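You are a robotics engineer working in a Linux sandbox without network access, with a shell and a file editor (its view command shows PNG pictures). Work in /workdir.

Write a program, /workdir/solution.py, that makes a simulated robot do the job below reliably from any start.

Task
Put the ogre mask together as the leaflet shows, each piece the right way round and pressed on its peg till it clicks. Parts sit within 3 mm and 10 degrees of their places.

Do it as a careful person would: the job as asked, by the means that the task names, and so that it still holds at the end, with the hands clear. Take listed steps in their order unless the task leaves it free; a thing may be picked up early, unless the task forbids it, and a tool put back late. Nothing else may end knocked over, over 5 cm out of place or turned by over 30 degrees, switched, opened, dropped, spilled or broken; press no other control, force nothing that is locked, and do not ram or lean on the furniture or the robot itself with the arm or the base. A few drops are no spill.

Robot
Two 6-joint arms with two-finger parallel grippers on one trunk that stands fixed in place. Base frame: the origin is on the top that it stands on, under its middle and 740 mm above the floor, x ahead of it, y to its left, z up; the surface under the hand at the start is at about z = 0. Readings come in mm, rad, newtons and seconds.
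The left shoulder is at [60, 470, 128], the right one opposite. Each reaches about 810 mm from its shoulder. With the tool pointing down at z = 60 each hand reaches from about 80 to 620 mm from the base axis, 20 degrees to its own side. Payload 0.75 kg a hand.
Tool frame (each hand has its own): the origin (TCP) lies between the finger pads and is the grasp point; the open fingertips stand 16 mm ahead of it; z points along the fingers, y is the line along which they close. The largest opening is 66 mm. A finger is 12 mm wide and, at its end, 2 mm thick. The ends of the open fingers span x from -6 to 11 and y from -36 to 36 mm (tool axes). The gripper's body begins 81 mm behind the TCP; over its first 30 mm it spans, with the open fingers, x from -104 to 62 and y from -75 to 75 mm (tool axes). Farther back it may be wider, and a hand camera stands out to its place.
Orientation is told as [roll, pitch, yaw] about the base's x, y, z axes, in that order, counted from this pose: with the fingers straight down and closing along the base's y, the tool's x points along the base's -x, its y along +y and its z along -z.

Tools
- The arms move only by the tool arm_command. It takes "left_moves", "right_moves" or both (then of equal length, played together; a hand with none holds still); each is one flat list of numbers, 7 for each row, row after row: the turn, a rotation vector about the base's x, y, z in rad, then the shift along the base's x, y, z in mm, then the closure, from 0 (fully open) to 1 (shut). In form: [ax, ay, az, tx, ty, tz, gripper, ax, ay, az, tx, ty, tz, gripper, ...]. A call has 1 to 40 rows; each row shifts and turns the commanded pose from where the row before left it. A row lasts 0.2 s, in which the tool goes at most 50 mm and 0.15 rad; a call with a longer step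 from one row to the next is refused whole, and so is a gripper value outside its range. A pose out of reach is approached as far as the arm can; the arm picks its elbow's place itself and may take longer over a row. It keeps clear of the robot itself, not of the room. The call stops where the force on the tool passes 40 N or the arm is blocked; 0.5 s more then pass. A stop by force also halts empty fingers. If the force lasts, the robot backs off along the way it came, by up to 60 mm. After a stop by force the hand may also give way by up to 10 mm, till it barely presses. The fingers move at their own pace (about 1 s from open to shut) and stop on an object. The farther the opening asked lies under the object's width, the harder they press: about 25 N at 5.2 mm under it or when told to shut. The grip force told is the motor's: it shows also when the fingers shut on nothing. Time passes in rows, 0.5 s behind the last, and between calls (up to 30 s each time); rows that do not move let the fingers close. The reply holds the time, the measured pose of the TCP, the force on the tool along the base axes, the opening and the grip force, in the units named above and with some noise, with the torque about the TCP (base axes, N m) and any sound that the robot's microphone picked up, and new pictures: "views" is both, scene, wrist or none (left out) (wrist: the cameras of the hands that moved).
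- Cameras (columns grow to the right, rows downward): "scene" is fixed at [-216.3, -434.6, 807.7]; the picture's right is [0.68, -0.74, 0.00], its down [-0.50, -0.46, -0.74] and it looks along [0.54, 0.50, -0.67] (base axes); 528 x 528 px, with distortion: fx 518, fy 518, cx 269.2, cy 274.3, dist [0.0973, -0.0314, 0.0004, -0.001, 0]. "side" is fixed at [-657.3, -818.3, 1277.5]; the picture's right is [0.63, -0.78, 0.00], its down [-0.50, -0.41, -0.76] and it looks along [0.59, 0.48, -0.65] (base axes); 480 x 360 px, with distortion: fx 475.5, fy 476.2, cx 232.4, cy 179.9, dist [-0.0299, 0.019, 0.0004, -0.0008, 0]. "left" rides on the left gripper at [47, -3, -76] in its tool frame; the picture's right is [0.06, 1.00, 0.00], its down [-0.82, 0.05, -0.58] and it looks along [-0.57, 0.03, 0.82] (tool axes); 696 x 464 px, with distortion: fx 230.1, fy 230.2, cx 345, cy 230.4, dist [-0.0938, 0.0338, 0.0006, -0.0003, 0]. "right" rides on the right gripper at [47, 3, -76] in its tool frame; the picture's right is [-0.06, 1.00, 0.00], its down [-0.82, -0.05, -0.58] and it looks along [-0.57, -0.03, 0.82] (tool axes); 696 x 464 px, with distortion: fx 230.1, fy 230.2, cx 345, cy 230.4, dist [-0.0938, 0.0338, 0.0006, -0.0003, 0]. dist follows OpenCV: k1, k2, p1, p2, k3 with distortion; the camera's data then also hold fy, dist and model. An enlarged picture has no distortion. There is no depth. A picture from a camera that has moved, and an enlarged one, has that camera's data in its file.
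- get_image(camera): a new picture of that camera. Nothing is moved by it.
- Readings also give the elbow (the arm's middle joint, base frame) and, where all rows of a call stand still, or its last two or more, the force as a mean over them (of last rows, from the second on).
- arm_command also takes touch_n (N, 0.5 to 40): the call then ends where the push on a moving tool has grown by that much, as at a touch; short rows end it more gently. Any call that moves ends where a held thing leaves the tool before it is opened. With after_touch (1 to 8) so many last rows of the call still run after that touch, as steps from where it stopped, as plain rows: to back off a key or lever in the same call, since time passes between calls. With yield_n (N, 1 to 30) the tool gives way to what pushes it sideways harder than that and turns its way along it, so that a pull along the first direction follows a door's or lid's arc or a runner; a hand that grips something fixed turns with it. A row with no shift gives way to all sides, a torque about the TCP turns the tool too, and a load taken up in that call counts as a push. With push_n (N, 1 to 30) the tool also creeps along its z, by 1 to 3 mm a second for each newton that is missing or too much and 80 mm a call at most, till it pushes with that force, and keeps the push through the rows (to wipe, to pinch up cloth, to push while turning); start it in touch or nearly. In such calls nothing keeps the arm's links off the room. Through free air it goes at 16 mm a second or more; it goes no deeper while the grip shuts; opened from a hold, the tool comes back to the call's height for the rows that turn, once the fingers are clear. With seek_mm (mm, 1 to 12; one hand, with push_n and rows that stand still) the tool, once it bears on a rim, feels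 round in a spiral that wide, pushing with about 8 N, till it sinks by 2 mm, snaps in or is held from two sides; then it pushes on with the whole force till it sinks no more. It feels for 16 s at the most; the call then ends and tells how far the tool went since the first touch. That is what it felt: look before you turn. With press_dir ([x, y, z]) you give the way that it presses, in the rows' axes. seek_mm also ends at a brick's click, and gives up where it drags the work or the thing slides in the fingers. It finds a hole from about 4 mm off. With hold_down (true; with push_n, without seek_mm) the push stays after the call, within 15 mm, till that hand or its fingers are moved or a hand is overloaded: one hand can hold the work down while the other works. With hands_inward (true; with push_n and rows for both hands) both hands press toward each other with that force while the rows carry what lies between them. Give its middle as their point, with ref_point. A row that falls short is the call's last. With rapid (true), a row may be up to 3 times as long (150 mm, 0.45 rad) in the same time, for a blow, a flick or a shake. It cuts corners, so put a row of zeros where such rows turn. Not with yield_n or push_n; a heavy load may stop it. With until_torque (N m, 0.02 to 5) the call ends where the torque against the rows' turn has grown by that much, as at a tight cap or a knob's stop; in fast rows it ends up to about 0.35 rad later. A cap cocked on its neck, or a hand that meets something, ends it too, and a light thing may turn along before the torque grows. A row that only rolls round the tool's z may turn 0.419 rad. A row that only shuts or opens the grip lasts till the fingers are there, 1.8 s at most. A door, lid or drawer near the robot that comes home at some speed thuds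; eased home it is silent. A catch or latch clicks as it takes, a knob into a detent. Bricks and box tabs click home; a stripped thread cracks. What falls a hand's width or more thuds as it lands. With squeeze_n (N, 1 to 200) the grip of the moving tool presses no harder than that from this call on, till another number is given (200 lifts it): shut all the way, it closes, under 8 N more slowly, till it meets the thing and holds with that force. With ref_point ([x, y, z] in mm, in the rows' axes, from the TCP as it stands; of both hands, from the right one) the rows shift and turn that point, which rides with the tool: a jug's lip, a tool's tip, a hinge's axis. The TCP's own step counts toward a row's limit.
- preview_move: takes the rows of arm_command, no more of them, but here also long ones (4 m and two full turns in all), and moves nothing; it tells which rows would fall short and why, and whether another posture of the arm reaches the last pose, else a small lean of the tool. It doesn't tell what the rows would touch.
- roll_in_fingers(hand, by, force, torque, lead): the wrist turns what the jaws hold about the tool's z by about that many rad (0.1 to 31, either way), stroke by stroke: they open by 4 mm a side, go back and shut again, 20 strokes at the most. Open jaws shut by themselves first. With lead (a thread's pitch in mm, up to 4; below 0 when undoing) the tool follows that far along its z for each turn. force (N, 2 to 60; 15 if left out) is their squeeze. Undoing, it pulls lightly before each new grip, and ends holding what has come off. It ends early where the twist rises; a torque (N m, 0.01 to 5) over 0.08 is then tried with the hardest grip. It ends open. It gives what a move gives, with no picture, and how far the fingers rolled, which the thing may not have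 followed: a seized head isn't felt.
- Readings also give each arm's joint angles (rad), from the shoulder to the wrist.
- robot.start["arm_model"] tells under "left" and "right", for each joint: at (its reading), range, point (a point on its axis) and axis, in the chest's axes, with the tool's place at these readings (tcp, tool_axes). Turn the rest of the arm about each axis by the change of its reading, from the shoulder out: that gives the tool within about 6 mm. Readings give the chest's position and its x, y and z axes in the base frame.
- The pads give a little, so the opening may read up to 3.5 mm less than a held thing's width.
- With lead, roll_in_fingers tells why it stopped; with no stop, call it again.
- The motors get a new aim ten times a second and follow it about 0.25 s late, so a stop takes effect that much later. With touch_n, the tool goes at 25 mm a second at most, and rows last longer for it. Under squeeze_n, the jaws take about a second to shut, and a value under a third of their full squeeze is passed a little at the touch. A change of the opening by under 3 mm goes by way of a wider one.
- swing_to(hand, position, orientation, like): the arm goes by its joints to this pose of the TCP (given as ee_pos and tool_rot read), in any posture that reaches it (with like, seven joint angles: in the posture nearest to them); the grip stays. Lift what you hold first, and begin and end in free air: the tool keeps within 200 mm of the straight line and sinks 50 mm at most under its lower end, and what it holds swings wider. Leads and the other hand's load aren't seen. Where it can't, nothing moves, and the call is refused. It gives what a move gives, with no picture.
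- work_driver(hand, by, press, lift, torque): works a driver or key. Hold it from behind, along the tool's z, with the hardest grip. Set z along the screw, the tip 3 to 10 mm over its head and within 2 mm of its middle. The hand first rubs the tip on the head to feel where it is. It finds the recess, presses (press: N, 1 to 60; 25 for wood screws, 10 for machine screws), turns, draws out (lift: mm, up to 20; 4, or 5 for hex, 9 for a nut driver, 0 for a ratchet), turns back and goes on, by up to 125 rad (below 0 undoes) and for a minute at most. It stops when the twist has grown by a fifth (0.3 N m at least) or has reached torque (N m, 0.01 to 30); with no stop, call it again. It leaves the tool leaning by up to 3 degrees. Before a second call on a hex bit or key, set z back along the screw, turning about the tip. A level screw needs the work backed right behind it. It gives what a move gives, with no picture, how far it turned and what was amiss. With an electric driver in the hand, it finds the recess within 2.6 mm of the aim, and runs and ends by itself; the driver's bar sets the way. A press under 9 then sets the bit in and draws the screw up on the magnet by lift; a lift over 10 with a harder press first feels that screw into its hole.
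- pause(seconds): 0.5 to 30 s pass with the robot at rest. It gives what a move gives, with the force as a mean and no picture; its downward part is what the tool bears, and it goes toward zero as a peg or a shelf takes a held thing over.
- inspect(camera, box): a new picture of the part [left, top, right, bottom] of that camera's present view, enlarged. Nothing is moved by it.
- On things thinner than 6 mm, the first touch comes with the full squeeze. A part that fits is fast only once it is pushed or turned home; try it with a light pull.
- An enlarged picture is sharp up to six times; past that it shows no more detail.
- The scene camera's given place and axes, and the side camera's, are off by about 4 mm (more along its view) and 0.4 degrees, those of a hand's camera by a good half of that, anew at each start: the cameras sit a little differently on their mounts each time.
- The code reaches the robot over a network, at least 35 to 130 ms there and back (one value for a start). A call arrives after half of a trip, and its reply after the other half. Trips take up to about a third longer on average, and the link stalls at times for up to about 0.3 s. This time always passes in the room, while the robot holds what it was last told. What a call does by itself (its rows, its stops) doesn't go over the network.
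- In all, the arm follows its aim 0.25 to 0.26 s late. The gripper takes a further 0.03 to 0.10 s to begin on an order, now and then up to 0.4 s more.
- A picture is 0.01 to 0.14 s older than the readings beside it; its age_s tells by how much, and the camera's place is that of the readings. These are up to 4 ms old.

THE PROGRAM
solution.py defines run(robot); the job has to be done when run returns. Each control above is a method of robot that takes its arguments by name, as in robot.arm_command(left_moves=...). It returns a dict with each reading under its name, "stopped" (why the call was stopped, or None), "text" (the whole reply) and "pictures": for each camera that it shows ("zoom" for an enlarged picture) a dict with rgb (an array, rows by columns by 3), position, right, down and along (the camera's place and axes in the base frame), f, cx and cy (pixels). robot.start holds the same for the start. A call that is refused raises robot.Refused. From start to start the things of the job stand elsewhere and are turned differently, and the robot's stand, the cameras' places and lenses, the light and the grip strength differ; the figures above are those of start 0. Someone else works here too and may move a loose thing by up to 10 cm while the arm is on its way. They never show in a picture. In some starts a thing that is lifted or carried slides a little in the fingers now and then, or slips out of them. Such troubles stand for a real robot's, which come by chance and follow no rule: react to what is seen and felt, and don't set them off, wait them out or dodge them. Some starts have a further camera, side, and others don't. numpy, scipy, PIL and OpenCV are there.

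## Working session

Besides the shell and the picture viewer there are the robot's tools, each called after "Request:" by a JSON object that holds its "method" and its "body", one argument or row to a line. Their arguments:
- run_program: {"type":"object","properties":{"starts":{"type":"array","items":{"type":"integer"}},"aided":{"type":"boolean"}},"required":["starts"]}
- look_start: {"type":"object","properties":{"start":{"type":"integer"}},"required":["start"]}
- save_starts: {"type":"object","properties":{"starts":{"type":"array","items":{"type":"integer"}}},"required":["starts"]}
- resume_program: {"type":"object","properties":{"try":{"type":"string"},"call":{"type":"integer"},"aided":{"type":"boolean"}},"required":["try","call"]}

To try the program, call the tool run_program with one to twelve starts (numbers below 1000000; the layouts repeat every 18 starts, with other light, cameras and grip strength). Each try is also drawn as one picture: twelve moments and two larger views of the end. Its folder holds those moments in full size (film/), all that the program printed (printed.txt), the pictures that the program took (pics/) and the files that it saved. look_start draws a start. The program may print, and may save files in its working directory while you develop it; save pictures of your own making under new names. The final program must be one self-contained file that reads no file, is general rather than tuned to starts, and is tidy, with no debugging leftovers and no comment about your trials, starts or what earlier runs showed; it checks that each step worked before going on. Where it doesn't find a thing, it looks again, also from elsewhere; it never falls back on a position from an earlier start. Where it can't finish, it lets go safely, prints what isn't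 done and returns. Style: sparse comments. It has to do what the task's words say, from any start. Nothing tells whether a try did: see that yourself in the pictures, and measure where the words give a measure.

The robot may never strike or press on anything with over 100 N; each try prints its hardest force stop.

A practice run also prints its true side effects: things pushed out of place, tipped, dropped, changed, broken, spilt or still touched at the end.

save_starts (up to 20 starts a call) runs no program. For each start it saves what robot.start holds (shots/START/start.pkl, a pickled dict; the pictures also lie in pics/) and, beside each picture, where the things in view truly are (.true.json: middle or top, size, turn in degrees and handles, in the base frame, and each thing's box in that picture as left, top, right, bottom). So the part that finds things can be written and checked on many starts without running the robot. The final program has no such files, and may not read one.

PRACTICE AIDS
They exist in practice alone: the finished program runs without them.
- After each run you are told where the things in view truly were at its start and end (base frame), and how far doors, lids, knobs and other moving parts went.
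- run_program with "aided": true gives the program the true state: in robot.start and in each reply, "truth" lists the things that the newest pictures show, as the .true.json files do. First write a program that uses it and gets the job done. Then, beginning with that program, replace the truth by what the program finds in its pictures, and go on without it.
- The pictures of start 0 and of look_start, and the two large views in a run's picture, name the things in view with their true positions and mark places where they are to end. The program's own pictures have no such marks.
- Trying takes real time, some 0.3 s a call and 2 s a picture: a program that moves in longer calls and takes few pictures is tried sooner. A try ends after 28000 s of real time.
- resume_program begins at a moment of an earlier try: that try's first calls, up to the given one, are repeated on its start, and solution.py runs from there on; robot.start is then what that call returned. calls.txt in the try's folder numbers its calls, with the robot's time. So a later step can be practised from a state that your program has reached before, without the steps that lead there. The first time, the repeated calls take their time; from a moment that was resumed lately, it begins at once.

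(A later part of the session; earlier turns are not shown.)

```bash
cd /workdir && cat src/a_head.py src/b_models.py && cut -c1-200 src/c_parts.py
```

```text
"""Puts the ogre mask together in the leaflet's order.

The arm's readings are off by some millimetres and degrees, so every grasp and every
fit is steered by the hand cameras: drawn models of the mask and of each piece are
fitted to the pictures. Lengths are in mm; poses are 4 x 4 matrices.
"""
import cv2
import numpy as np
from scipy.linalg import block_diag
from scipy.spatial import cKDTree
from scipy.spatial.transform import Rotation


class Setback(Exception):
    """A step didn't work out and has to be begun again."""


def check(condition, trouble):
    if not condition:
        raise Setback(trouble)


def pose(shift=(0, 0, 0), turn=(0, 0, 0)):
    m = np.eye(4)
    m[:3, :3] = cv2.Rodrigues(np.array(turn, float))[0]
    m[:3, 3] = shift
    return m


def flat(x, y, z, yaw=0.0):
    return pose((x, y, z), (0, 0, yaw))


def lifted(m, height):
    return pose((0, 0, height)) @ m


def inv(m):
    return np.linalg.inv(m)


def carry(m, points):
    return np.asarray(points, float) @ m[:3, :3].T + m[:3, 3]


def turn_of(m):
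    return Rotation.from_matrix(m[:3, :3]).as_rotvec()


def twist(m):
    return np.r_[m[:3, 3], turn_of(m)]


def gap(a, b):
    """The shift and turn, about the fixed axes, that lead from one pose to another."""
    return np.r_[b[:3, 3] - a[:3, 3], turn_of(b @ inv(a))]


def yaw_of(m):
    return np.arctan2(m[1, 0] - m[0, 1], m[0, 0] + m[1, 1])


def lean_of(m):
    """What is left of a pose's turn without its yaw."""
    return turn_of(m @ flat(0, 0, 0, -yaw_of(m)))


def wrap(angle):
    return (angle + np.pi) % (2 * np.pi) - np.pi


def norm(v):
    return np.linalg.norm(v, axis=-1)


def unit(v):
    return v / np.maximum(norm(v), 1e-9)[..., None]


# ---------------------------------------------------------------- models

WOOD, PALE, RED, BLACK = (160, 135, 90), (205, 175, 120), (190, 55, 45), (50, 44, 40)
GOLD, WHITE, GREEN, BLUE = (205, 150, 45), (225, 215, 190), (55, 100, 48), (42, 68, 130)
ORANGE, PINK, BROWN = (225, 90, 48), (235, 135, 140), (70, 46, 34)


def path(*numbers):
    return np.array(numbers, float).reshape(-1, 2)


def whole(half):
    """The closed outline of which this is the right half, from the top down."""
    return np.vstack([half, half[-2:0:-1] * (-1, 1)])


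def oval(x, y, a, b=None, n=32):
    t = (np.arange(n) + 0.5) * 2 * np.pi / n
    return np.c_[x + a * np.sin(t), y + (b or a) * np.cos(t)]


def oblong(x, y, a, b):
    return path(a, b, a, -b, -a, -b, -a, b) + (x, y)


def spiral(x, y, start, outer, inner, sweep):
    t = np.linspace(0, 1, 60)
    angle, radius = np.radians(start + sweep * t), outer + (inner - outer) * t
    return np.c_[x + radius * np.cos(angle), y + radius * np.sin(angle)]


def leaf(x0, y0, x1, y1, width):
    along = np.array([x1 - x0, y1 - y0])
    half = whole(path(0, 1, 0.8, 0.63, 1, 0.44, 1, 0.34, 0.77, 0.2, 0, 0))
    return (x0, y0) + half[:, 1:] * along + half[:, :1] * width * unit(along[::-1] * (1, -1))


def resample(line, step, closed):
    """Points at even steps along a line, with their left-hand normals."""
    line = np.vstack([line, line[:1]]) if closed else line
    run = np.r_[0, np.cumsum(norm(np.diff(line, axis=0)))]
    count = max(2, int(round(run[-1] / step)))
    at = lambda s: np.c_[np.interp(s, run, line[:, 0]), np.interp(s, run, line[:, 1])]
    s = (np.arange(count) + 0.5) * run[-1] / count
    return at(s), unit(at(s + 0.2) - at(s - 0.2))[:, ::-1] * (-1, 1)


def lookup(image, uv):
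    """Bilinear values of an image at points (..., 2); 0 outside it."""
    grid = uv.reshape(-1, uv.shape[-2], 2).astype(np.float32)
    values = cv2.remap(image, grid, None, cv2.INTER_LINEAR)
    return values.reshape(uv.shape[:-1] + image.shape[2:])


def fill(image, uv, colour, line=cv2.LINE_8):
    cv2.fillPoly(image, [np.round(np.clip(uv, -1e5, 1e5) * 16).astype(np.int32)], colour, line, 4)


class Model:
    """An upright body with a rounded, painted top. Marks are (colour, line, width),
    filled where the width is 0, and are painted on both sides of the y axis. It looks
    the same after a turn by `period`, which is 0 for a round one."""
    SCALE = 8

    def __init__(self, colour, outline, wall, top, rounding, marks=(), ridge=None, period=2 * np.pi):
        self.colour, self.outline, self.marks, self.period = colour, outline, marks, period
        self.wall, self.top, self.rounding, self.ridge = wall, top, rounding, ridge
        self.radius = norm(outline).max()
        self.rim, self.outward = resample(outline, 1.2, True)
        self.span = int(self.radius) + 10
        size = 2 * self.span * self.SCALE + 1
        inside = np.zeros((size, size), np.uint8)
        fill(inside, self.texel(outline), 1)
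        self.depth = np.maximum(cv2.distanceTransform(inside, cv2.DIST_L2, 5) - 1, 0) / self.SCALE
        texture = np.full((size, size, 3), colour, np.uint8)
        edges = []
        for paint, line, width in marks:
            for side in (1, -1) if abs(line[:, 0].min() + line[:, 0].max()) > 0.1 else (1,):
                uv = self.texel(line * (side, 1))
                if width:
                    cv2.polylines(texture, [np.round(uv * 16).astype(np.int32)], False, paint,
                                  max(1, round(width * self.SCALE) - 1), cv2.LINE_AA, 4)
                else:
                    fill(texture, uv, paint)
                edges.append(np.hstack(resample(line * (side, 1), 1.5, not width)))
        self.edges = np.vstack(edges) if edges else np.zeros((0, 4))
        self.texture = texture
        self.blurred = {}

    def texel(self, xy):
        return (xy + self.span) * self.SCALE

    def height(self, xy):
        slope = 1 if self.ridge is None else np.interp(xy[..., 1], *self.ridge.T)
        inset = np.minimum(lookup(self.depth, self.texel(xy)) / self.rounding, 1)
        return slope * (self.wall + (self.top - self.wall) * np.sqrt(1 - (1 - inset) ** 2))

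    def surface(self, xy):
        return np.concatenate([xy, self.height(xy)[..., None]], -1)

    def paint(self, xy, blur):
        if blur not in self.blurred:
            self.blurred[blur] = cv2.GaussianBlur(self.texture, (0, 0), blur * self.SCALE)
        return lookup(self.blurred[blur], self.texel(xy)).astype(np.float32)

    def corners(self):
        low, high = self.outline.min(0), self.outline.max(0)
        return np.array([(x, y, z) for x in (low[0], high[0]) for y in (low[1], high[1]) for z in (0, self.top)])

    def rings(self):
        """The body as level rings of points, from its foot up."""
        insets = self.rounding * np.array([0, 0.03, 0.08, 0.15, 0.25, 0.4, 0.6, 0.85])
        xy = self.rim - insets[:, None, None] * self.outward
        stray = lookup(self.depth, self.texel(xy)) < 0.4 * insets[:, None] - 0.1
        upper = self.surface(np.where(stray[..., None], self.rim, xy))
        return np.concatenate([[np.c_[self.rim, np.zeros(len(self.rim))]], upper])


class Mask(Model):
    """The blank. Its origin is the foot of the nose's peg; y runs to the forehead."""

    def __init__(self, outline, ear, skin, marks):
        grounds = [(RED, ear, 0), (BLACK, outline, 0)]
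        super().__init__(WOOD, outline, 0, 0, 1, grounds + [(RED, skin, 0)] + marks)
        rounded = lookup(self.depth, self.texel(self.edges[None, :, :2]))[0] < 5
        on_ear = (abs(self.edges[:, 0]) > 78) & (abs(self.edges[:, 0]) < 103) & (abs(self.edges[:, 1] - 8) < 8)
        self.edges = self.edges[~rounded | on_ear]

    def height(self, xy):
        return np.where(abs(xy[..., 0]) > 76, EAR_LEVEL, 0.0)


FACE_Z, EAR_LEVEL, PEG_HEIGHT = 30.0, -15.6, 8.0
FLAT_PEGS = [(0, 0, 0), (0, 87.9, 0), (0, -38, 0), (0, -72.1, 0), (36, 57, 0), (89.8, 8, EAR_LEVEL)]
EYE_PEG = (34.1, 26, 0)
JEWEL_PEG = (0, 3, 15)

MASK = Mask(
    whole(path(0, 109, 40, 106, 55, 101, 67, 88, 74, 50, 75, 10, 72, -30, 62, -65, 46, -89, 24, -104, 0, -107)),
    path(89, 50, 103, 44, 109, 28, 109, -8, 103, -25, 89, -31, 75, -25, 71, 10, 75, 44),
    whole(path(0, 72.2, 30.4, 71.8, 46.5, 67.9, 58, 59.9, 65.9, 46.6, 68.4, 29, 75.4, 19.1, 72.4, -29.2, 62.9, -38.1,
               56.7, -54.6, 48.2, -68.4, 36.1, -81.3, 22.7, -88.6, 0, -90.5)),
    [(PALE, oblong(x, y, 11.2, 6.15), 0) for x, y, _ in FLAT_PEGS]
    + [(PALE, oval(*EYE_PEG[:2], 10), 0), (GOLD, oval(0, 62.05, 3.6), 0),
       (BLACK, spiral(46, -8.15, 114, 12.47, 1.53, 601), 0.9),
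       (BLACK, path(7.9, 51.9, 4.5, 45.6, 3.2, 41.4, 2.1, 36.1), 0.9),
       (BLACK, path(22.6, 7.7, 27.9, 6, 33.5, 5.3, 39.7, 6.5, 52, 11.9), 0.9)]
    + [(PALE, spiral(x, y, a, 4.55, 0.5, 610), 0.7) for x, y, a in [
        (59.9, 67.85, -156), (66.9, 49.9, -123), (56.85, -62.7, 17), (46.8, -76.9, 170), (36, -87.9, -101),
        (21.9, -96, 180), (7.95, -97.9, 101)]])


def painted_leaf(colour, x0, y0, x1, y1, width, rim):
    tip = unit(np.array([x1 - x0, y1 - y0])) * rim
    return [(BLACK, leaf(x0, y0, x1, y1, width), 0),
            (colour, leaf(*(x0, y0) + 1.5 * tip, *(x1, y1) - 2.6 * tip, width - rim), 0)]


# Each piece has its origin at the mouth of its socket and lies as on the mask.
PIECES = {
    'nose': Model(
        ORANGE, whole(path(0, 28.4, 5.7, 28.3, 7.1, 27.6, 8.5, 25.9, 9.7, 22.6, 10.4, 18.2, 10.7, 13.2, 11.5, 8.1,
                           12.9, 3.6, 14.7, 0.8, 17.6, -1.5, 19.9, -4.2, 21.3, -8, 21.5, -11.4, 20.7, -14.9,
                           18.3, -18.5, 14.5, -21.1, 9.5, -22.9, 4.4, -23.6, 0, -23.7)),
        21, 30, 8,
        [(BLACK, spiral(12, -12, 57, 6, 0.7, 612), 0.9),
         (BLACK, path(-6, 13, 0, 15, 6, 13), 0.65), (BLACK, path(-6, 8, 0, 10, 6, 8), 0.65)],
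        ridge=path(-12, 1, 0, 0.9, 12, 0.75, 29, 0.56)),
    'eye': Model(WHITE, oval(0, 0, 15, n=48), 7.8, 19, 15,
                 [(GOLD, oval(0, 0, 7.55), 0), (BLACK, oval(0, 0, 4.95), 0)], period=0),
    'diadem': Model(
        GOLD, whole(path(0, 31.9, 7.2, 25.3, 15.1, 18.7, 19.7, 15.9, 24.3, 14.8, 27.5, 15.1, 31.5, 15.6, 34.4, 14.9,
                         37.1, 12.8, 40.7, 9.7, 44.6, 8, 49.2, 7.8, 52.2, 6.3, 54.8, 2.3, 56.4, -2.9, 57, -8.2,
                         56.1, -11.6, 54.1, -12.7, 0, -13)),
        12.4, 15, 5,
        painted_leaf(RED, 0, 12.2, 0, 25.9, 3.5, 0.45) + painted_leaf(RED, 15.9, -5, 19.2, 11.4, 4.1, 0.5)
        + painted_leaf(GREEN, 26.9, -4.9, 31.7, 9.4, 3.7, 0.45) + painted_leaf(RED, 37.9, -4.7, 43.9, 7.1, 3.2, 0.45)
        + [(BLACK, path(-53, -7, 53, -7), 0.5)] + [(WHITE, oval(x, -9.7, 1.6, n=12), 0) for x in range(0, 51, 5)]),
    'eyebrow': Model(
        BLACK, whole(path(0, 9.5, 6, 9.2, 12.9, 7.8, 18.5, 5.3, 22.5, 1.6, 24.8, -2.5, 25.5, -6.2, 24.8, -8.7,
                          22.2, -9.5, 17.2, -8.5, 9.7, -6.7, 4.7, -6.1, 0, -6)),
        11.7, 15, 4.6,
        [(WHITE, path(3 + 3 * i, 4.85 - 0.6 * i, 1.2 + 3 * i, -3.9 - 0.37 * i), 0.45) for i in range(7)]),
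    'mouth': Model(
        PINK, whole(path(0, 11.7, 15.3, 11.3, 22, 11.8, 27, 13.1, 30.7, 14.5, 32.7, 14.6, 34.8, 13.3, 36.4, 10.3,
                         36.9, 7, 36.3, 2.4, 34, -2.9, 30, -7.6, 24.7, -11.5, 18.7, -13.7, 12.7, -14.6, 0, -14.8)),
        12.6, 15, 5,
        [(BLACK, whole(path(0, 3.9, 4, 6.1, 13.3, 6.7, 25, 6.7, 31.3, 13.8, 29.1, -0.7, 26.2, -6.4, 21.5, -7.4,
                            20, -5.8, 16.1, -7.2, 4, -7.6, 0, -5.7)), 0),
         (WHITE, path(30.3, 11.8, 28.2, -0.5, 25.7, -5.6, 21.8, -6.6, 20.9, -4.7, 22.1, -0.5, 25.5, 6), 0)]
        + [(WHITE, whole(path(0, 5.1, 1.5, 5.1, 2.8, 2.3, 2.8, -2.3, 1.5, -5.1, 0, -5.1)) + (x, 0), 0)
           for x in (3.15, 9.45, 15.75)]),
    'moustache': Model(
        BROWN, whole(path(0, 8.4, 5, 8.7, 13.7, 9.2, 21, 8.7, 28.3, 7, 34.3, 5.5, 38.3, 5, 42.3, 5.5, 46, 7.5,
                          49.3, 10.8, 51.3, 12.3, 52.7, 11.6, 53.8, 7.8, 53.3, 3.8, 51, -0.7, 46.3, -6, 40.3, -9.7,
                          33, -11.7, 23, -12.4, 15.7, -12, 9, -10.7, 4.3, -9.5, 0, -9.2)),
        11.5, 15, 6.5,
        [(GOLD, path(*line, 50, 7.7), 0.6) for line in [
            (1.7, 7, 15.7, 5.5, 25.7, 3.2, 32.3, 2, 36.3, 1.7, 41, 2.5, 45, 4.5),
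            (1.7, 2.9, 16.3, 1.5, 26.3, 0, 33, -0.6, 38.3, -0.2, 43, 2.1),
            (1.7, -1.2, 16.3, -2.5, 26.3, -3.3, 32.3, -3.4, 37.7, -2.2, 42.3, 0.8),
            (1.7, -5.2, 17.7, -6.8, 26.3, -6.7, 33, -5.8, 37.7, -3.5, 43, 0.6)]]),
    'ear ornament': Model(
        GREEN, whole(path(0, 36, 5, 29.1, 9, 22.4, 11.5, 16.1, 12.6, 9.7, 12.9, 0, 12.6, -9.7, 11.5, -16.1,
                          9, -22.4, 5, -29.1, 0, -36)),
        17.2, 20, 6,
        painted_leaf(GOLD, 0, 7.7, 0, 32.3, 5.95, 0.65) + painted_leaf(GOLD, 0, -7.7, 0, -32.3, 5.95, 0.65)
        + [(BLACK, oval(0, 0, 7.4), 0), (GOLD, oval(0, 0, 6.85), 0), (RED, oval(0, 0, 3.6), 0)], period=np.pi),
    'jewel': Model(BLUE, oval(0, 0, 10, n=48), 7.3, 16, 10, period=0),
}
```

```bash
cd /workdir && cat src/d_vision.py src/e_arm.py
```

```text
# ---------------------------------------------------------------- vision

class View:
    """One picture; `read` is its camera's pose by the arm's readings."""

    def __init__(self, picture):
        self.rgb = np.asarray(picture['rgb'], np.float32)
        self.f, self.fy = picture['f'], picture.get('fy', picture['f'])
        self.centre = np.array([picture['cx'], picture['cy']])
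        self.dist = picture.get('dist', np.zeros(5))
        axes = np.array([picture['right'], picture['down'], picture['along']]).T
        self.read = pose(picture['position'], Rotation.from_matrix(axes).as_rotvec())
        self.size = np.array(self.rgb.shape[1::-1])
        self.blurs = {}

    def blurred(self, pixels):
        level = round(3 * np.log2(max(pixels, 0.4)))
        if level not in self.blurs:
            self.blurs[level] = cv2.GaussianBlur(self.rgb, (0, 0), 2 ** (level / 3))
        return self.blurs[level]

    def pixel(self, points):
        """Where points given in the camera's frame show."""
        xy = np.clip(points[..., :2] / np.maximum(points[..., 2:], 1e-3), -3, 3)
        x, y = xy[..., 0], xy[..., 1]
        r2 = x * x + y * y
        k1, k2, p1, p2 = self.dist[:4]
        gain = 1 + k1 * r2 + k2 * r2 * r2
        u = x * gain + 2 * p1 * x * y + p2 * (r2 + 2 * x * x)
        v = y * gain + p1 * (r2 + 2 * y * y) + 2 * p2 * x * y
        return np.stack([u * self.f, v * self.fy], -1) + self.centre

    def shows(self, uv, margin=1):
        return ((uv >= margin) & (uv <= self.size - 1 - margin)).all(-1)

    def blank(self):
        return np.zeros(self.rgb.shape[:2], np.uint8)

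    def cover(self, image, points):
        """Marks the convex hull of points given in the camera's frame."""
        points = points[points[:, 2] > 5]
        if len(points) > 2:
            fill(image, cv2.convexHull(self.pixel(points).astype(np.float32))[:, 0], 255)

    def cover_piece(self, image, model, place):
        rings = self.pixel(carry(place, model.rings()))
        for ring in [rings[0] + (rings[1] - rings[0]) * t for t in np.linspace(0, 1, 8)] + list(rings[2:]):
            fill(image, ring, 255)

    def rectify(self, plane, xs, ys):
        """The picture on a grid of a plane whose pose in the camera's frame is given."""
        x, y = np.meshgrid(xs, ys)
        uv = self.pixel(carry(plane, np.dstack([x, y, 0 * x])))
        return lookup(self.rgb, uv), uv


def silhouette(model, view, place):
    """The points of a body that bound its image, and the ways outward from them."""
    rings = model.rings()
    eye = inv(place)[:3, 3]
    tangent = np.c_[model.outward[:, ::-1] * (-1, 1), np.zeros(len(model.rim))]
    outward = unit(np.cross(tangent, eye - rings[1]))
    points = rings[np.argmax((rings * outward).sum(-1), 0), np.arange(len(model.rim))]
    body = view.blank()
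    view.cover_piece(body, model, place)
    free = lookup(body, view.pixel(carry(place, points + 1.0 * outward))[None])[0] < 128
    return points[free], outward[free]


def scan(view, place, lines, hidden, step):
    """The picture's colours along lines of the model, and which lines are in full view."""
    seen = carry(place, lines)
    uv = view.pixel(seen)
    core = uv[:, lines.shape[1] // 2 - 4:lines.shape[1] // 2 + 5]
    clear = view.shows(core).all(1) & (lookup(hidden, core).max(1) == 0)
    blur = 0.6 * step * view.f / max(np.median(seen[..., 2]), 20)
    return lookup(view.blurred(blur), np.clip(uv, 0, view.size - 1)), clear


def peak(score, curve, quality):
    """Where along each line the score is best, refined on `curve`, and the quality there."""
    reach = score.shape[1] // 2
    best = (score * (1 - 0.3 * np.linspace(-1, 1, 2 * reach + 1) ** 2)).argmax(1)
    rows, inner = np.arange(len(score)), np.clip(best, 1, 2 * reach - 1)
    a, b, c = (curve[rows, inner + i] for i in (-1, 0, 1))
    shift = inner - reach + np.clip(0.5 * (a - c) / np.minimum(a - 2 * b + c, -1e-6), -1, 1)
    return shift, np.where(best == inner, np.clip(quality[rows, best], 0, 1), 0)


def find_marks(model, view, place, hidden, step, reach):
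    """Looks for the painted edges along their normals. Gives the model's points, their
    normals, how far along these they were seen, and how well they matched."""
    offsets = np.arange(-5 - reach, 6 + reach)[:, None] * step
    xy = model.edges[:, None, :2] + offsets[reach:-reach] * model.edges[:, None, 2:]
    wanted = model.paint(xy, 0.8 * step)
    wanted -= wanted.mean(1, keepdims=True)
    contrast = norm(wanted.reshape(len(wanted), -1))
    core = model.surface(xy)
    normals = (core[:, 7] - core[:, 3]) / (4 * step)
    normals[:, 2] = np.clip(normals[:, 2], -1, 1)
    values, clear = scan(view, place, core[:, 5, None] + offsets * normals[:, None], hidden, step)
    windows = np.lib.stride_tricks.sliding_window_view(values, 11, 1)
    windows = windows - windows.mean(-1, keepdims=True)
    product = np.einsum('nscw,nwc->ns', windows, wanted) / (contrast[:, None] + 1)
    match = product / np.sqrt((windows ** 2).sum((-1, -2)) + 150)
    shift, quality = peak(product * abs(match), product, (match - 0.45) / 0.3)
    return np.c_[core[:, 5], normals, shift * step, quality][clear & (contrast > 25)]


def find_outline(model, view, place, hidden, step, reach):
    """The same for the silhouette, which is where the body's hue ends."""
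    points, outward = silhouette(model, view, place)
    offsets = np.arange(-3 - reach, 4 + reach)[:, None] * step
    values, clear = scan(view, place, points[:, None] + offsets * outward[:, None], hidden, step)
    hue = tone(values, 0.85)
    own = tone(model.colour, 0.85)
    inner = hue[clear, :reach + 2].reshape(-1, 3)
    inner = inner[norm(inner - own) < 0.3]
    if len(inner) > 10:
        own = np.median(inner, 0)
    windows = np.lib.stride_tricks.sliding_window_view(norm(hue - own), 7, 1)
    inside, outside = windows[..., :3] @ (0.25, 0.35, 0.4), windows[..., 4:] @ (0.4, 0.35, 0.25)
    clean = (outside - inside) / (outside + inside + 0.06)
    shift, quality = peak((outside - inside) * abs(clean), outside - inside, (clean - 0.1) / 0.2)
    return np.c_[points, outward, shift * step, quality][clear]


def find_fingers(width, view, place, hidden, step, reach):
    """The same for the edges of the open fingers, which are darker than the table."""
    points, outward = [], []
    for side in (1, -1):
        corners = np.array([(-7.5, 10.4, 15), (-4.9, 2, 0), (-4.9, 0, 0), (4.9, 0, 0), (7.5, 0, 15)])
        corners = (corners + (0, width / 2, 0)) * (1, side, 1)
        for a, b in zip(corners, corners[1:]):
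            along = a + (b - a) * np.linspace(0.15, 0.85, int(norm(b - a)))[:, None]
            points.append(along)
            outward.append(unit(np.cross(b - a, inv(place)[:3, 3] - along)) * side)
    points, outward = np.vstack(points), np.vstack(outward)
    offsets = np.arange(-2 - reach, 3 + reach)[:, None] * step
    values, clear = scan(view, place, points[:, None] + offsets * outward[:, None], hidden, step)
    windows = np.lib.stride_tricks.sliding_window_view(values[..., 0], 5, 1)
    rise = windows @ (-1, -1, 0, 1, 1)
    clean = rise / (windows.sum(-1) + 20)
    shift, quality = peak(rise * abs(clean), rise, (clean - 0.1) / 0.1)
    return np.c_[points, outward, shift * step, quality][clear]


def find_edges(model, view, group, seat, hidden, step, reach):
    """Edge points in the group's frame, the planes through the camera in which they
    were seen, and their quality. A number for a model means the fingers, opened so far."""
    place = group @ seat
    if isinstance(model, Model):
        ways = [find_marks] * bool(model.marks) + [find_outline] * (model is not MASK)
    else:
        ways = [find_fingers]
    found = np.vstack([way(model, view, place, hidden, step, reach) for way in ways])
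    points, normals = found[:, :3], found[:, 3:6]
    seen = carry(place, points + found[:, 6:7] * normals)
    up = (0, 0, 1) if isinstance(model, Model) else inv(place)[:3, 3] - points
    planes = unit(np.cross(seen, np.cross(normals, up) @ place[:3, :3].T))
    return np.c_[carry(seat, points), planes, found[:, 7]]


class Fit:
    """A model's pose in the camera's frame (`place`), the share of its visible edges
    that agree with it, and how firmly the picture fixes it (`firmness`, 6 x 6)."""

    def __init__(self, place, share=0.0, count=0, firmness=None):
        self.place, self.share, self.count = place, share, count
        self.firmness = np.zeros((6, 6)) if firmness is None else firmness


def fit_bodies(bodies, view, guess, slack, steps):
    """Refines the pose of a rigid group of (model, its pose in the group, hidden pixels).
    `slack` is how far the guess may be off along and about the group's axes."""
    stiffness = np.diag(1 / np.array(slack, float) ** 2)
    place = guess
    for step, reach in steps:
        found = np.vstack([find_edges(model, view, place, seat, hidden, step, reach) for model, seat, hidden in bodies])
        if len(found) < 8:
            return Fit(guess)
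        points, planes, quality = found[:, :3], found[:, 3:6], found[:, 6]
        for tolerance in np.array([4, 3, 2, 1.5, 1, 1]) * step:
            across = planes @ place[:3, :3]
            error = (carry(place, points) * planes).sum(1)
            slope = np.hstack([across, np.cross(points, across)])
            weight = quality / (1 + (error / tolerance) ** 2) ** 2 / (3 * step) ** 2
            firmness = slope.T @ (slope * weight[:, None])
            pull = slope.T @ (weight * error) + stiffness @ twist(inv(guess) @ place)
            change = -np.linalg.solve(firmness + stiffness, pull)
            place = place @ pose(change[:3], change[3:])
    agree = quality * (abs(error) < 1.5 * step)
    return Fit(place, agree.mean(), agree.sum(), firmness)


def fit_model(model, view, guess, hidden, slack, steps):
    return fit_bodies([(model, np.eye(4), hidden)], view, guess, slack, steps)


class Plan:
    """A picture laid flat on a level plane, in colours scaled to those of the models.
    `eye` is the camera's pose; `box` is (x0, x1, y0, y1); `cell` is the grid's step."""

    def __init__(self, view, eye, hidden, box, z, cell):
        self.eye, self.z, self.cell = eye, z, cell
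        self.corner = np.array([box[0], box[2]], float)
        xs, ys = np.arange(box[0], box[1], cell / 2), np.arange(box[2], box[3], cell / 2)
        rgb, uv = view.rectify(inv(eye) @ flat(-cell / 4, -cell / 4, z), xs, ys)
        size = len(xs) // 2, len(ys) // 2
        shrink = lambda image: cv2.resize(image[:2 * size[1], :2 * size[0]], size, interpolation=cv2.INTER_AREA)
        self.known = shrink((view.shows(uv) & (lookup(hidden, uv) == 0)).astype(np.float32)) > 0.99
        rgb = shrink(rgb) + 1
        ratio = np.log(rgb / wood_colour(view, hidden))
        light = ratio.mean(-1)
        wood = (self.known & (norm(ratio - light[..., None]) < 0.13) & (abs(light) < 0.7)).astype(np.float32)
        spread = lambda image: cv2.GaussianBlur(image, (0, 0), 20 / cell)
        local = np.exp(spread(ratio * wood[..., None]) / (spread(wood) + 0.01)[..., None])
        self.rgb = (np.exp(ratio) / local * WOOD).astype(np.float32)
        self.excess = np.where(self.known[..., None], tone(self.rgb) - tone(WOOD), 0).astype(np.float32)

    def picture_of(self, model, at, yaw):
        """How a model standing at `at` would differ from the bare table, and its outskirts."""
        n = int((model.radius + 12) / self.cell)
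        grid = np.dstack(np.meshgrid(*[np.arange(-n, n + 1.0) * self.cell] * 2))
        lean = (at - self.eye[:2, 3]) / (self.eye[2, 3] - self.z)
        back = flat(0, 0, 0, yaw)[:2, :2]
        image = np.zeros(grid.shape[:2] + (3,), np.float32) + tone(WOOD)
        if model is MASK:
            return tone(MASK.paint(grid @ back, 1.0) + 0.0) - tone(WOOD), norm(grid) < model.radius + 5
        body = np.zeros(grid.shape[:2], bool)
        for z in np.linspace(0, (model.wall + model.top) / 2, 5):
            xy = (grid - lean * (z - self.z)) @ back
            inside = lookup(model.depth, model.texel(xy)) > 0
            image[inside] = tone(0.7 * np.array(model.colour))
            body |= inside
        image[inside] = tone(model.paint(xy, 0.5 * self.cell))[inside]
        outskirts = cv2.distanceTransform(np.uint8(~body), cv2.DIST_L2, 3) * self.cell < 6
        return cv2.GaussianBlur(image, (0, 0), 0.6) - tone(WOOD), outskirts

    def match(self, model, at, reach, yaws):
        """The best (score, x, y, yaw) near `at`; the score is the share of the picture explained."""
        n = int((model.radius + 12) / self.cell)
        k = int(reach / self.cell)
        centre = np.round((at - self.corner) / self.cell)
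        patch = cv2.warpAffine(self.excess, np.c_[np.eye(2), n + k - centre], (2 * (n + k) + 1,) * 2)
        power = (patch ** 2).sum(-1)

        def trial(yaw):
            image, outskirts = self.picture_of(model, at, yaw)
            image = np.float32(image * outskirts[..., None])
            shared = cv2.matchTemplate(patch, image, cv2.TM_CCORR)
            own = (image ** 2).sum()
            there = cv2.matchTemplate(power, np.float32(outskirts), cv2.TM_CCORR)
            gain = np.clip(shared / own, 0.6, 1.3)
            _, score, _, spot = cv2.minMaxLoc((2 * gain * shared - gain ** 2 * own) / np.maximum(there, 0.3 * own))
            return (score, *(self.corner + (centre + spot - k) * self.cell), yaw)

        best = max(map(trial, yaws))
        if len(yaws) > 1:
            best = max(best, *(trial(best[3] + (yaws[1] - yaws[0]) * part) for part in (-0.35, 0.35)))
        return best

    def blobs(self):
        """The (middle, reach, colours) of each small thing that stands out from the table."""
        stands_out = cv2.GaussianBlur(norm(self.excess), (0, 0), 2.5 / self.cell) > 0.15
        count, labels, stats, middles = cv2.connectedComponentsWithStats(np.uint8(stands_out))
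        return [(self.corner + middles[i] * self.cell, stats[i, 2:4].max() * self.cell / 2, self.excess[labels == i])
                for i in range(1, count) if 200 < stats[i, 4] * self.cell ** 2 < 11000]

    def identify(self, middle, reach, colours):
        """The (score, x, y, yaw, name) of the pieces that a blob may be, the best first."""
        def likeness(name):
            own = tone(PIECES[name].colour) - tone(WOOD)
            return np.exp(-((colours - own) ** 2).sum(-1) / (0.5 * own @ own)).sum()

        found = []
        for name in {'eye', *sorted(PIECES, key=likeness)[-2:]}:
            model = PIECES[name]
            for turn in np.arange(0, model.period - 0.1, np.pi) if model.period else [0]:
                yaws = turn + np.arange(12 if model.period else 1) * np.pi / 12
                found.append((*self.match(model, middle, max(14, reach - 10), yaws), name))
        return sorted(found, reverse=True)


def tone(rgb, discount=0.6):
    """Colour on a scale in which shade counts for less than hue."""
    value = np.log(np.asarray(rgb, np.float32) + 50 * (1.1 - discount))
    return value - discount * value.mean(-1, keepdims=True)


def wood_colour(view, hidden):
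    """The table's colour: the commonest tan in the picture."""
    rgb = view.rgb[::4, ::4][hidden[::4, ::4] == 0] + 1
    warmth, tint = np.log(rgb[:, 0] / rgb[:, 2]), np.log(rgb[:, 1] ** 2 / rgb[:, 0] / rgb[:, 2])
    tan = rgb[(warmth > 0.2) & (warmth < 1) & (tint > 0.07) & (tint < 0.5) & (rgb[:, 1] > 55)]
    return np.median(tan, 0) if len(tan) > 50 else np.array(WOOD, float)


def finger_cover(view, grip, width):
    """The pixels that the fingers may hide; `grip` is the grip's pose in the camera's frame."""
    hidden = view.blank()
    for side in (1, -1):
        for section in ([(-5.4, 5.4, 0, 2.3), (-14, 14, 50, 33)], [(-12, 30, 42, 90), (-12, 30, 72, 90)]):
            corners = [(x, side * (width / 2 + y), z) for x0, x1, z, thick in section
                       for x in (x0, x1) for y in (-0.3, thick)]
            view.cover(hidden, carry(grip, corners))
    return hidden




def peg_cover(view, mask):
    """The pixels behind the pegs; `mask` is the mask's pose in the camera's frame."""
    hidden = view.blank()
    for peg, foot in [(peg, oblong(0, 0, 7.1, 3.5)) for peg in FLAT_PEGS] + [(EYE_PEG, oval(0, 0, 5.2, n=12))]:
        solid = np.vstack([np.c_[foot * size, np.full(len(foot), z)] for size, z in ((1, 0), (0.8, PEG_HEIGHT))])
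        for side in (1, -1):
            view.cover(hidden, carry(mask, (solid + peg) * (side, 1, 1)))
    return hidden


def widen(image, pixels):
    return cv2.dilate(image, np.ones((2 * pixels + 1,) * 2, np.uint8))


# ---------------------------------------------------------------- arms

GRIP = pose((2.4, 0, 16), (0, np.pi, 0))
JOINTS = [0, 1, 3, 4, 5, 6]
PLAY = np.array([0.002, 0.011, 0.006, 0.001, 0.0015, 0.0015])
SAG = np.array([0, -0.013, -0.007, 0, -0.002, 0])


class Chain:
    """An arm's kinematics. Poses are those of the grip: its origin lies between the
    fingertips, its z points up the fingers and they close along its y."""

    def __init__(self, start, side):
        model = start['arm_model'][side]
        chest = pose(start['chest position'])
        self.home = np.array(model['at'])[JOINTS]
        self.limits = np.array(model['range'])[JOINTS]
        self.limits[4, 0] = 0.3  # nearer to straight, the wrist may flip over
        self.points = carry(chest, model['point'])[JOINTS]
        self.axes = unit(np.array(model['axis'])[JOINTS])
        axes = Rotation.from_matrix(np.transpose(model['tool_axes']))
        self.rest = chest @ pose(model['tcp'], axes.as_rotvec()) @ GRIP

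    def links(self, q):
        """The grip's pose, and a point on each joint's axis with its direction."""
        m, points, axes = np.eye(4), [], []
        for point, axis, angle in zip(self.points, self.axes, q - self.home):
            points.append(carry(m, point))
            axes.append(m[:3, :3] @ axis)
            step = pose(turn=axis * angle)
            step[:3, 3] = point - step[:3, :3] @ point
            m = m @ step
        return m @ self.rest, np.array(points), np.array(axes)

    def place(self, q):
        return self.links(q)[0]

    def refine(self, q, target, rounds=20):
        """The joint angles near q that give the pose, and whether they do."""
        scale = np.array([1, 1, 1, 200, 200, 200.0])
        for _ in range(rounds):
            place, points, axes = self.links(q)
            error = gap(place, target) * scale
            if norm(error) < 0.01:
                break
            slope = np.hstack([np.cross(axes, place[:3, 3] - points), axes]) * scale
            step = np.linalg.solve(slope @ slope.T + 20 * np.eye(6), slope @ error)
            q = q + step / max(1, abs(step).max() / 0.5)
        return q, norm(error) < 0.3

    def solve(self, target):
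        """The joint angles for a pose, elbow up; None if it is out of comfortable reach."""
        wrist = carry(target, (0, 0, 216))
        if norm(wrist - self.points[1]) > 597:
            return None
        q = np.array([self.home[0], 0.1, 1.3, 0, 1.7, 0])
        bearing = lambda point: np.arctan2(*(point - self.points[0])[1::-1])
        q[0] += self.axes[0, 2] * wrap(bearing(wrist) - bearing(self.points[4]))
        place, _, axes = self.links(q)
        q[5] = wrap(yaw_of(target) - yaw_of(place)) * np.sign(axes[5, 2])
        q, found = self.refine(q, target)
        q[5] = wrap(q[5])
        inside = (q > self.limits[:, 0] + 0.08).all() and (q < self.limits[:, 1] - 0.08).all()
        return q if found and inside else None


def read_grip(reply, side):
    turn = Rotation.from_euler('xyz', reply[side + '_tool_rot']) * Rotation.from_rotvec((0, np.pi, 0))
    return pose(reply[side + '_ee_pos'], turn.as_rotvec()) @ GRIP


class Drive(Chain):
    """Moves an arm by its readings. A joint comes to rest short of its `aim` by its
    sag and by the play that friction leaves it, so both are added to every command."""

    def __init__(self, robot, side):
        super().__init__(robot.start, side)
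        self.robot, self.side = robot, side
        self.closure, self.sag, self.clicks = 0.0, SAG.copy(), 0
        self.note(robot.start)
        self.aim = self.q + SAG

    def note(self, reply):
        self.q = self.refine(np.array(reply[self.side + '_joint angles'])[JOINTS], read_grip(reply, self.side), 3)[0]
        self.width = reply[self.side + '_grip_width']
        self.load = reply[self.side + '_ft_force'][2]
        self.clicks += any(word in str(reply.get('heard')) for word in ('snap', 'click'))

    def send(self, aims):
        """Commands one row for each set of angles."""
        for first in range(0, len(aims), 40):
            poses = [self.place(q) @ inv(GRIP) for q in [self.aim, *aims[first:first + 40]]]
            rows = [gap(a, b) for a, b in zip(poses, poses[1:])]
            moves = [float(v) for row in rows for v in (*row[3:], *row[:3], self.closure)]
            reply = self.robot.arm_command(**{self.side + '_moves': moves})
            self.note(reply)
            if reply['stopped'] or 'out of reach' in reply['text']:
                self.aim, self.sag = self.q, SAG.copy()
                raise Setback(reply['stopped'] or 'the arm fell short')
            self.aim = aims[first:first + 40][-1]

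    def line(self, goal, pace):
        """The angles along a straight line to the goal, eased at both ends."""
        first, last = self.place(self.q), self.place(goal)
        spin = wrap(yaw_of(last) - yaw_of(first))
        by_joints = (goal - self.q) @ self.links((self.q + goal) / 2)[2][:, 2]
        spin += 2 * np.pi * round((by_joints - spin) / (2 * np.pi))
        lean = lean_of(last) - lean_of(first)
        shift = last[:3, 3] - first[:3, 3]
        count = int(np.ceil(1.5 * max(norm(shift) / pace, (abs(spin) + norm(lean)) / 0.13, 0.1)))
        t = np.linspace(0, 1, count + 1)[1:]
        path = [self.q]
        for s in t * t * (3 - 2 * t):
            m = pose(first[:3, 3] + s * shift, lean_of(first) + s * lean) @ flat(0, 0, 0, yaw_of(first) + s * spin)
            path.append(self.refine(path[-1], m)[0])

    def follow(self, aims, slack, trust):
        """Sends the aims, and learns the sag of the joints that moved."""
        before = self.q
        self.send([*aims, aims[-1]])
        self.sag += trust * (abs(self.q - before) > 0.002) * (self.aim - self.q - slack - self.sag)

    def drive(self, goal, pace=40):
        path = self.line(goal, pace)
        slack = self.aim - self.q - self.sag
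        for change in np.diff(path, axis=0):
            slack = np.clip(slack + change, -PLAY, PLAY)
        leads = np.linspace(self.aim - self.q, self.sag + slack, len(path))
        self.follow((path + leads)[1:], slack, 0.5)

    def step(self, change, rows=1):
        """A short move of the joints. One that stuck last time is led further."""
        slack, way = self.aim - self.q - self.sag, np.sign(change)
        slack = np.where(way, way * np.maximum(way * slack, PLAY), np.clip(slack, -PLAY - 0.002, PLAY + 0.002))
        aims = np.linspace(self.q, self.q + change, rows + 1)[1:] + self.sag + slack
        self.follow(aims, way * PLAY, 0.4 * abs(way))
```

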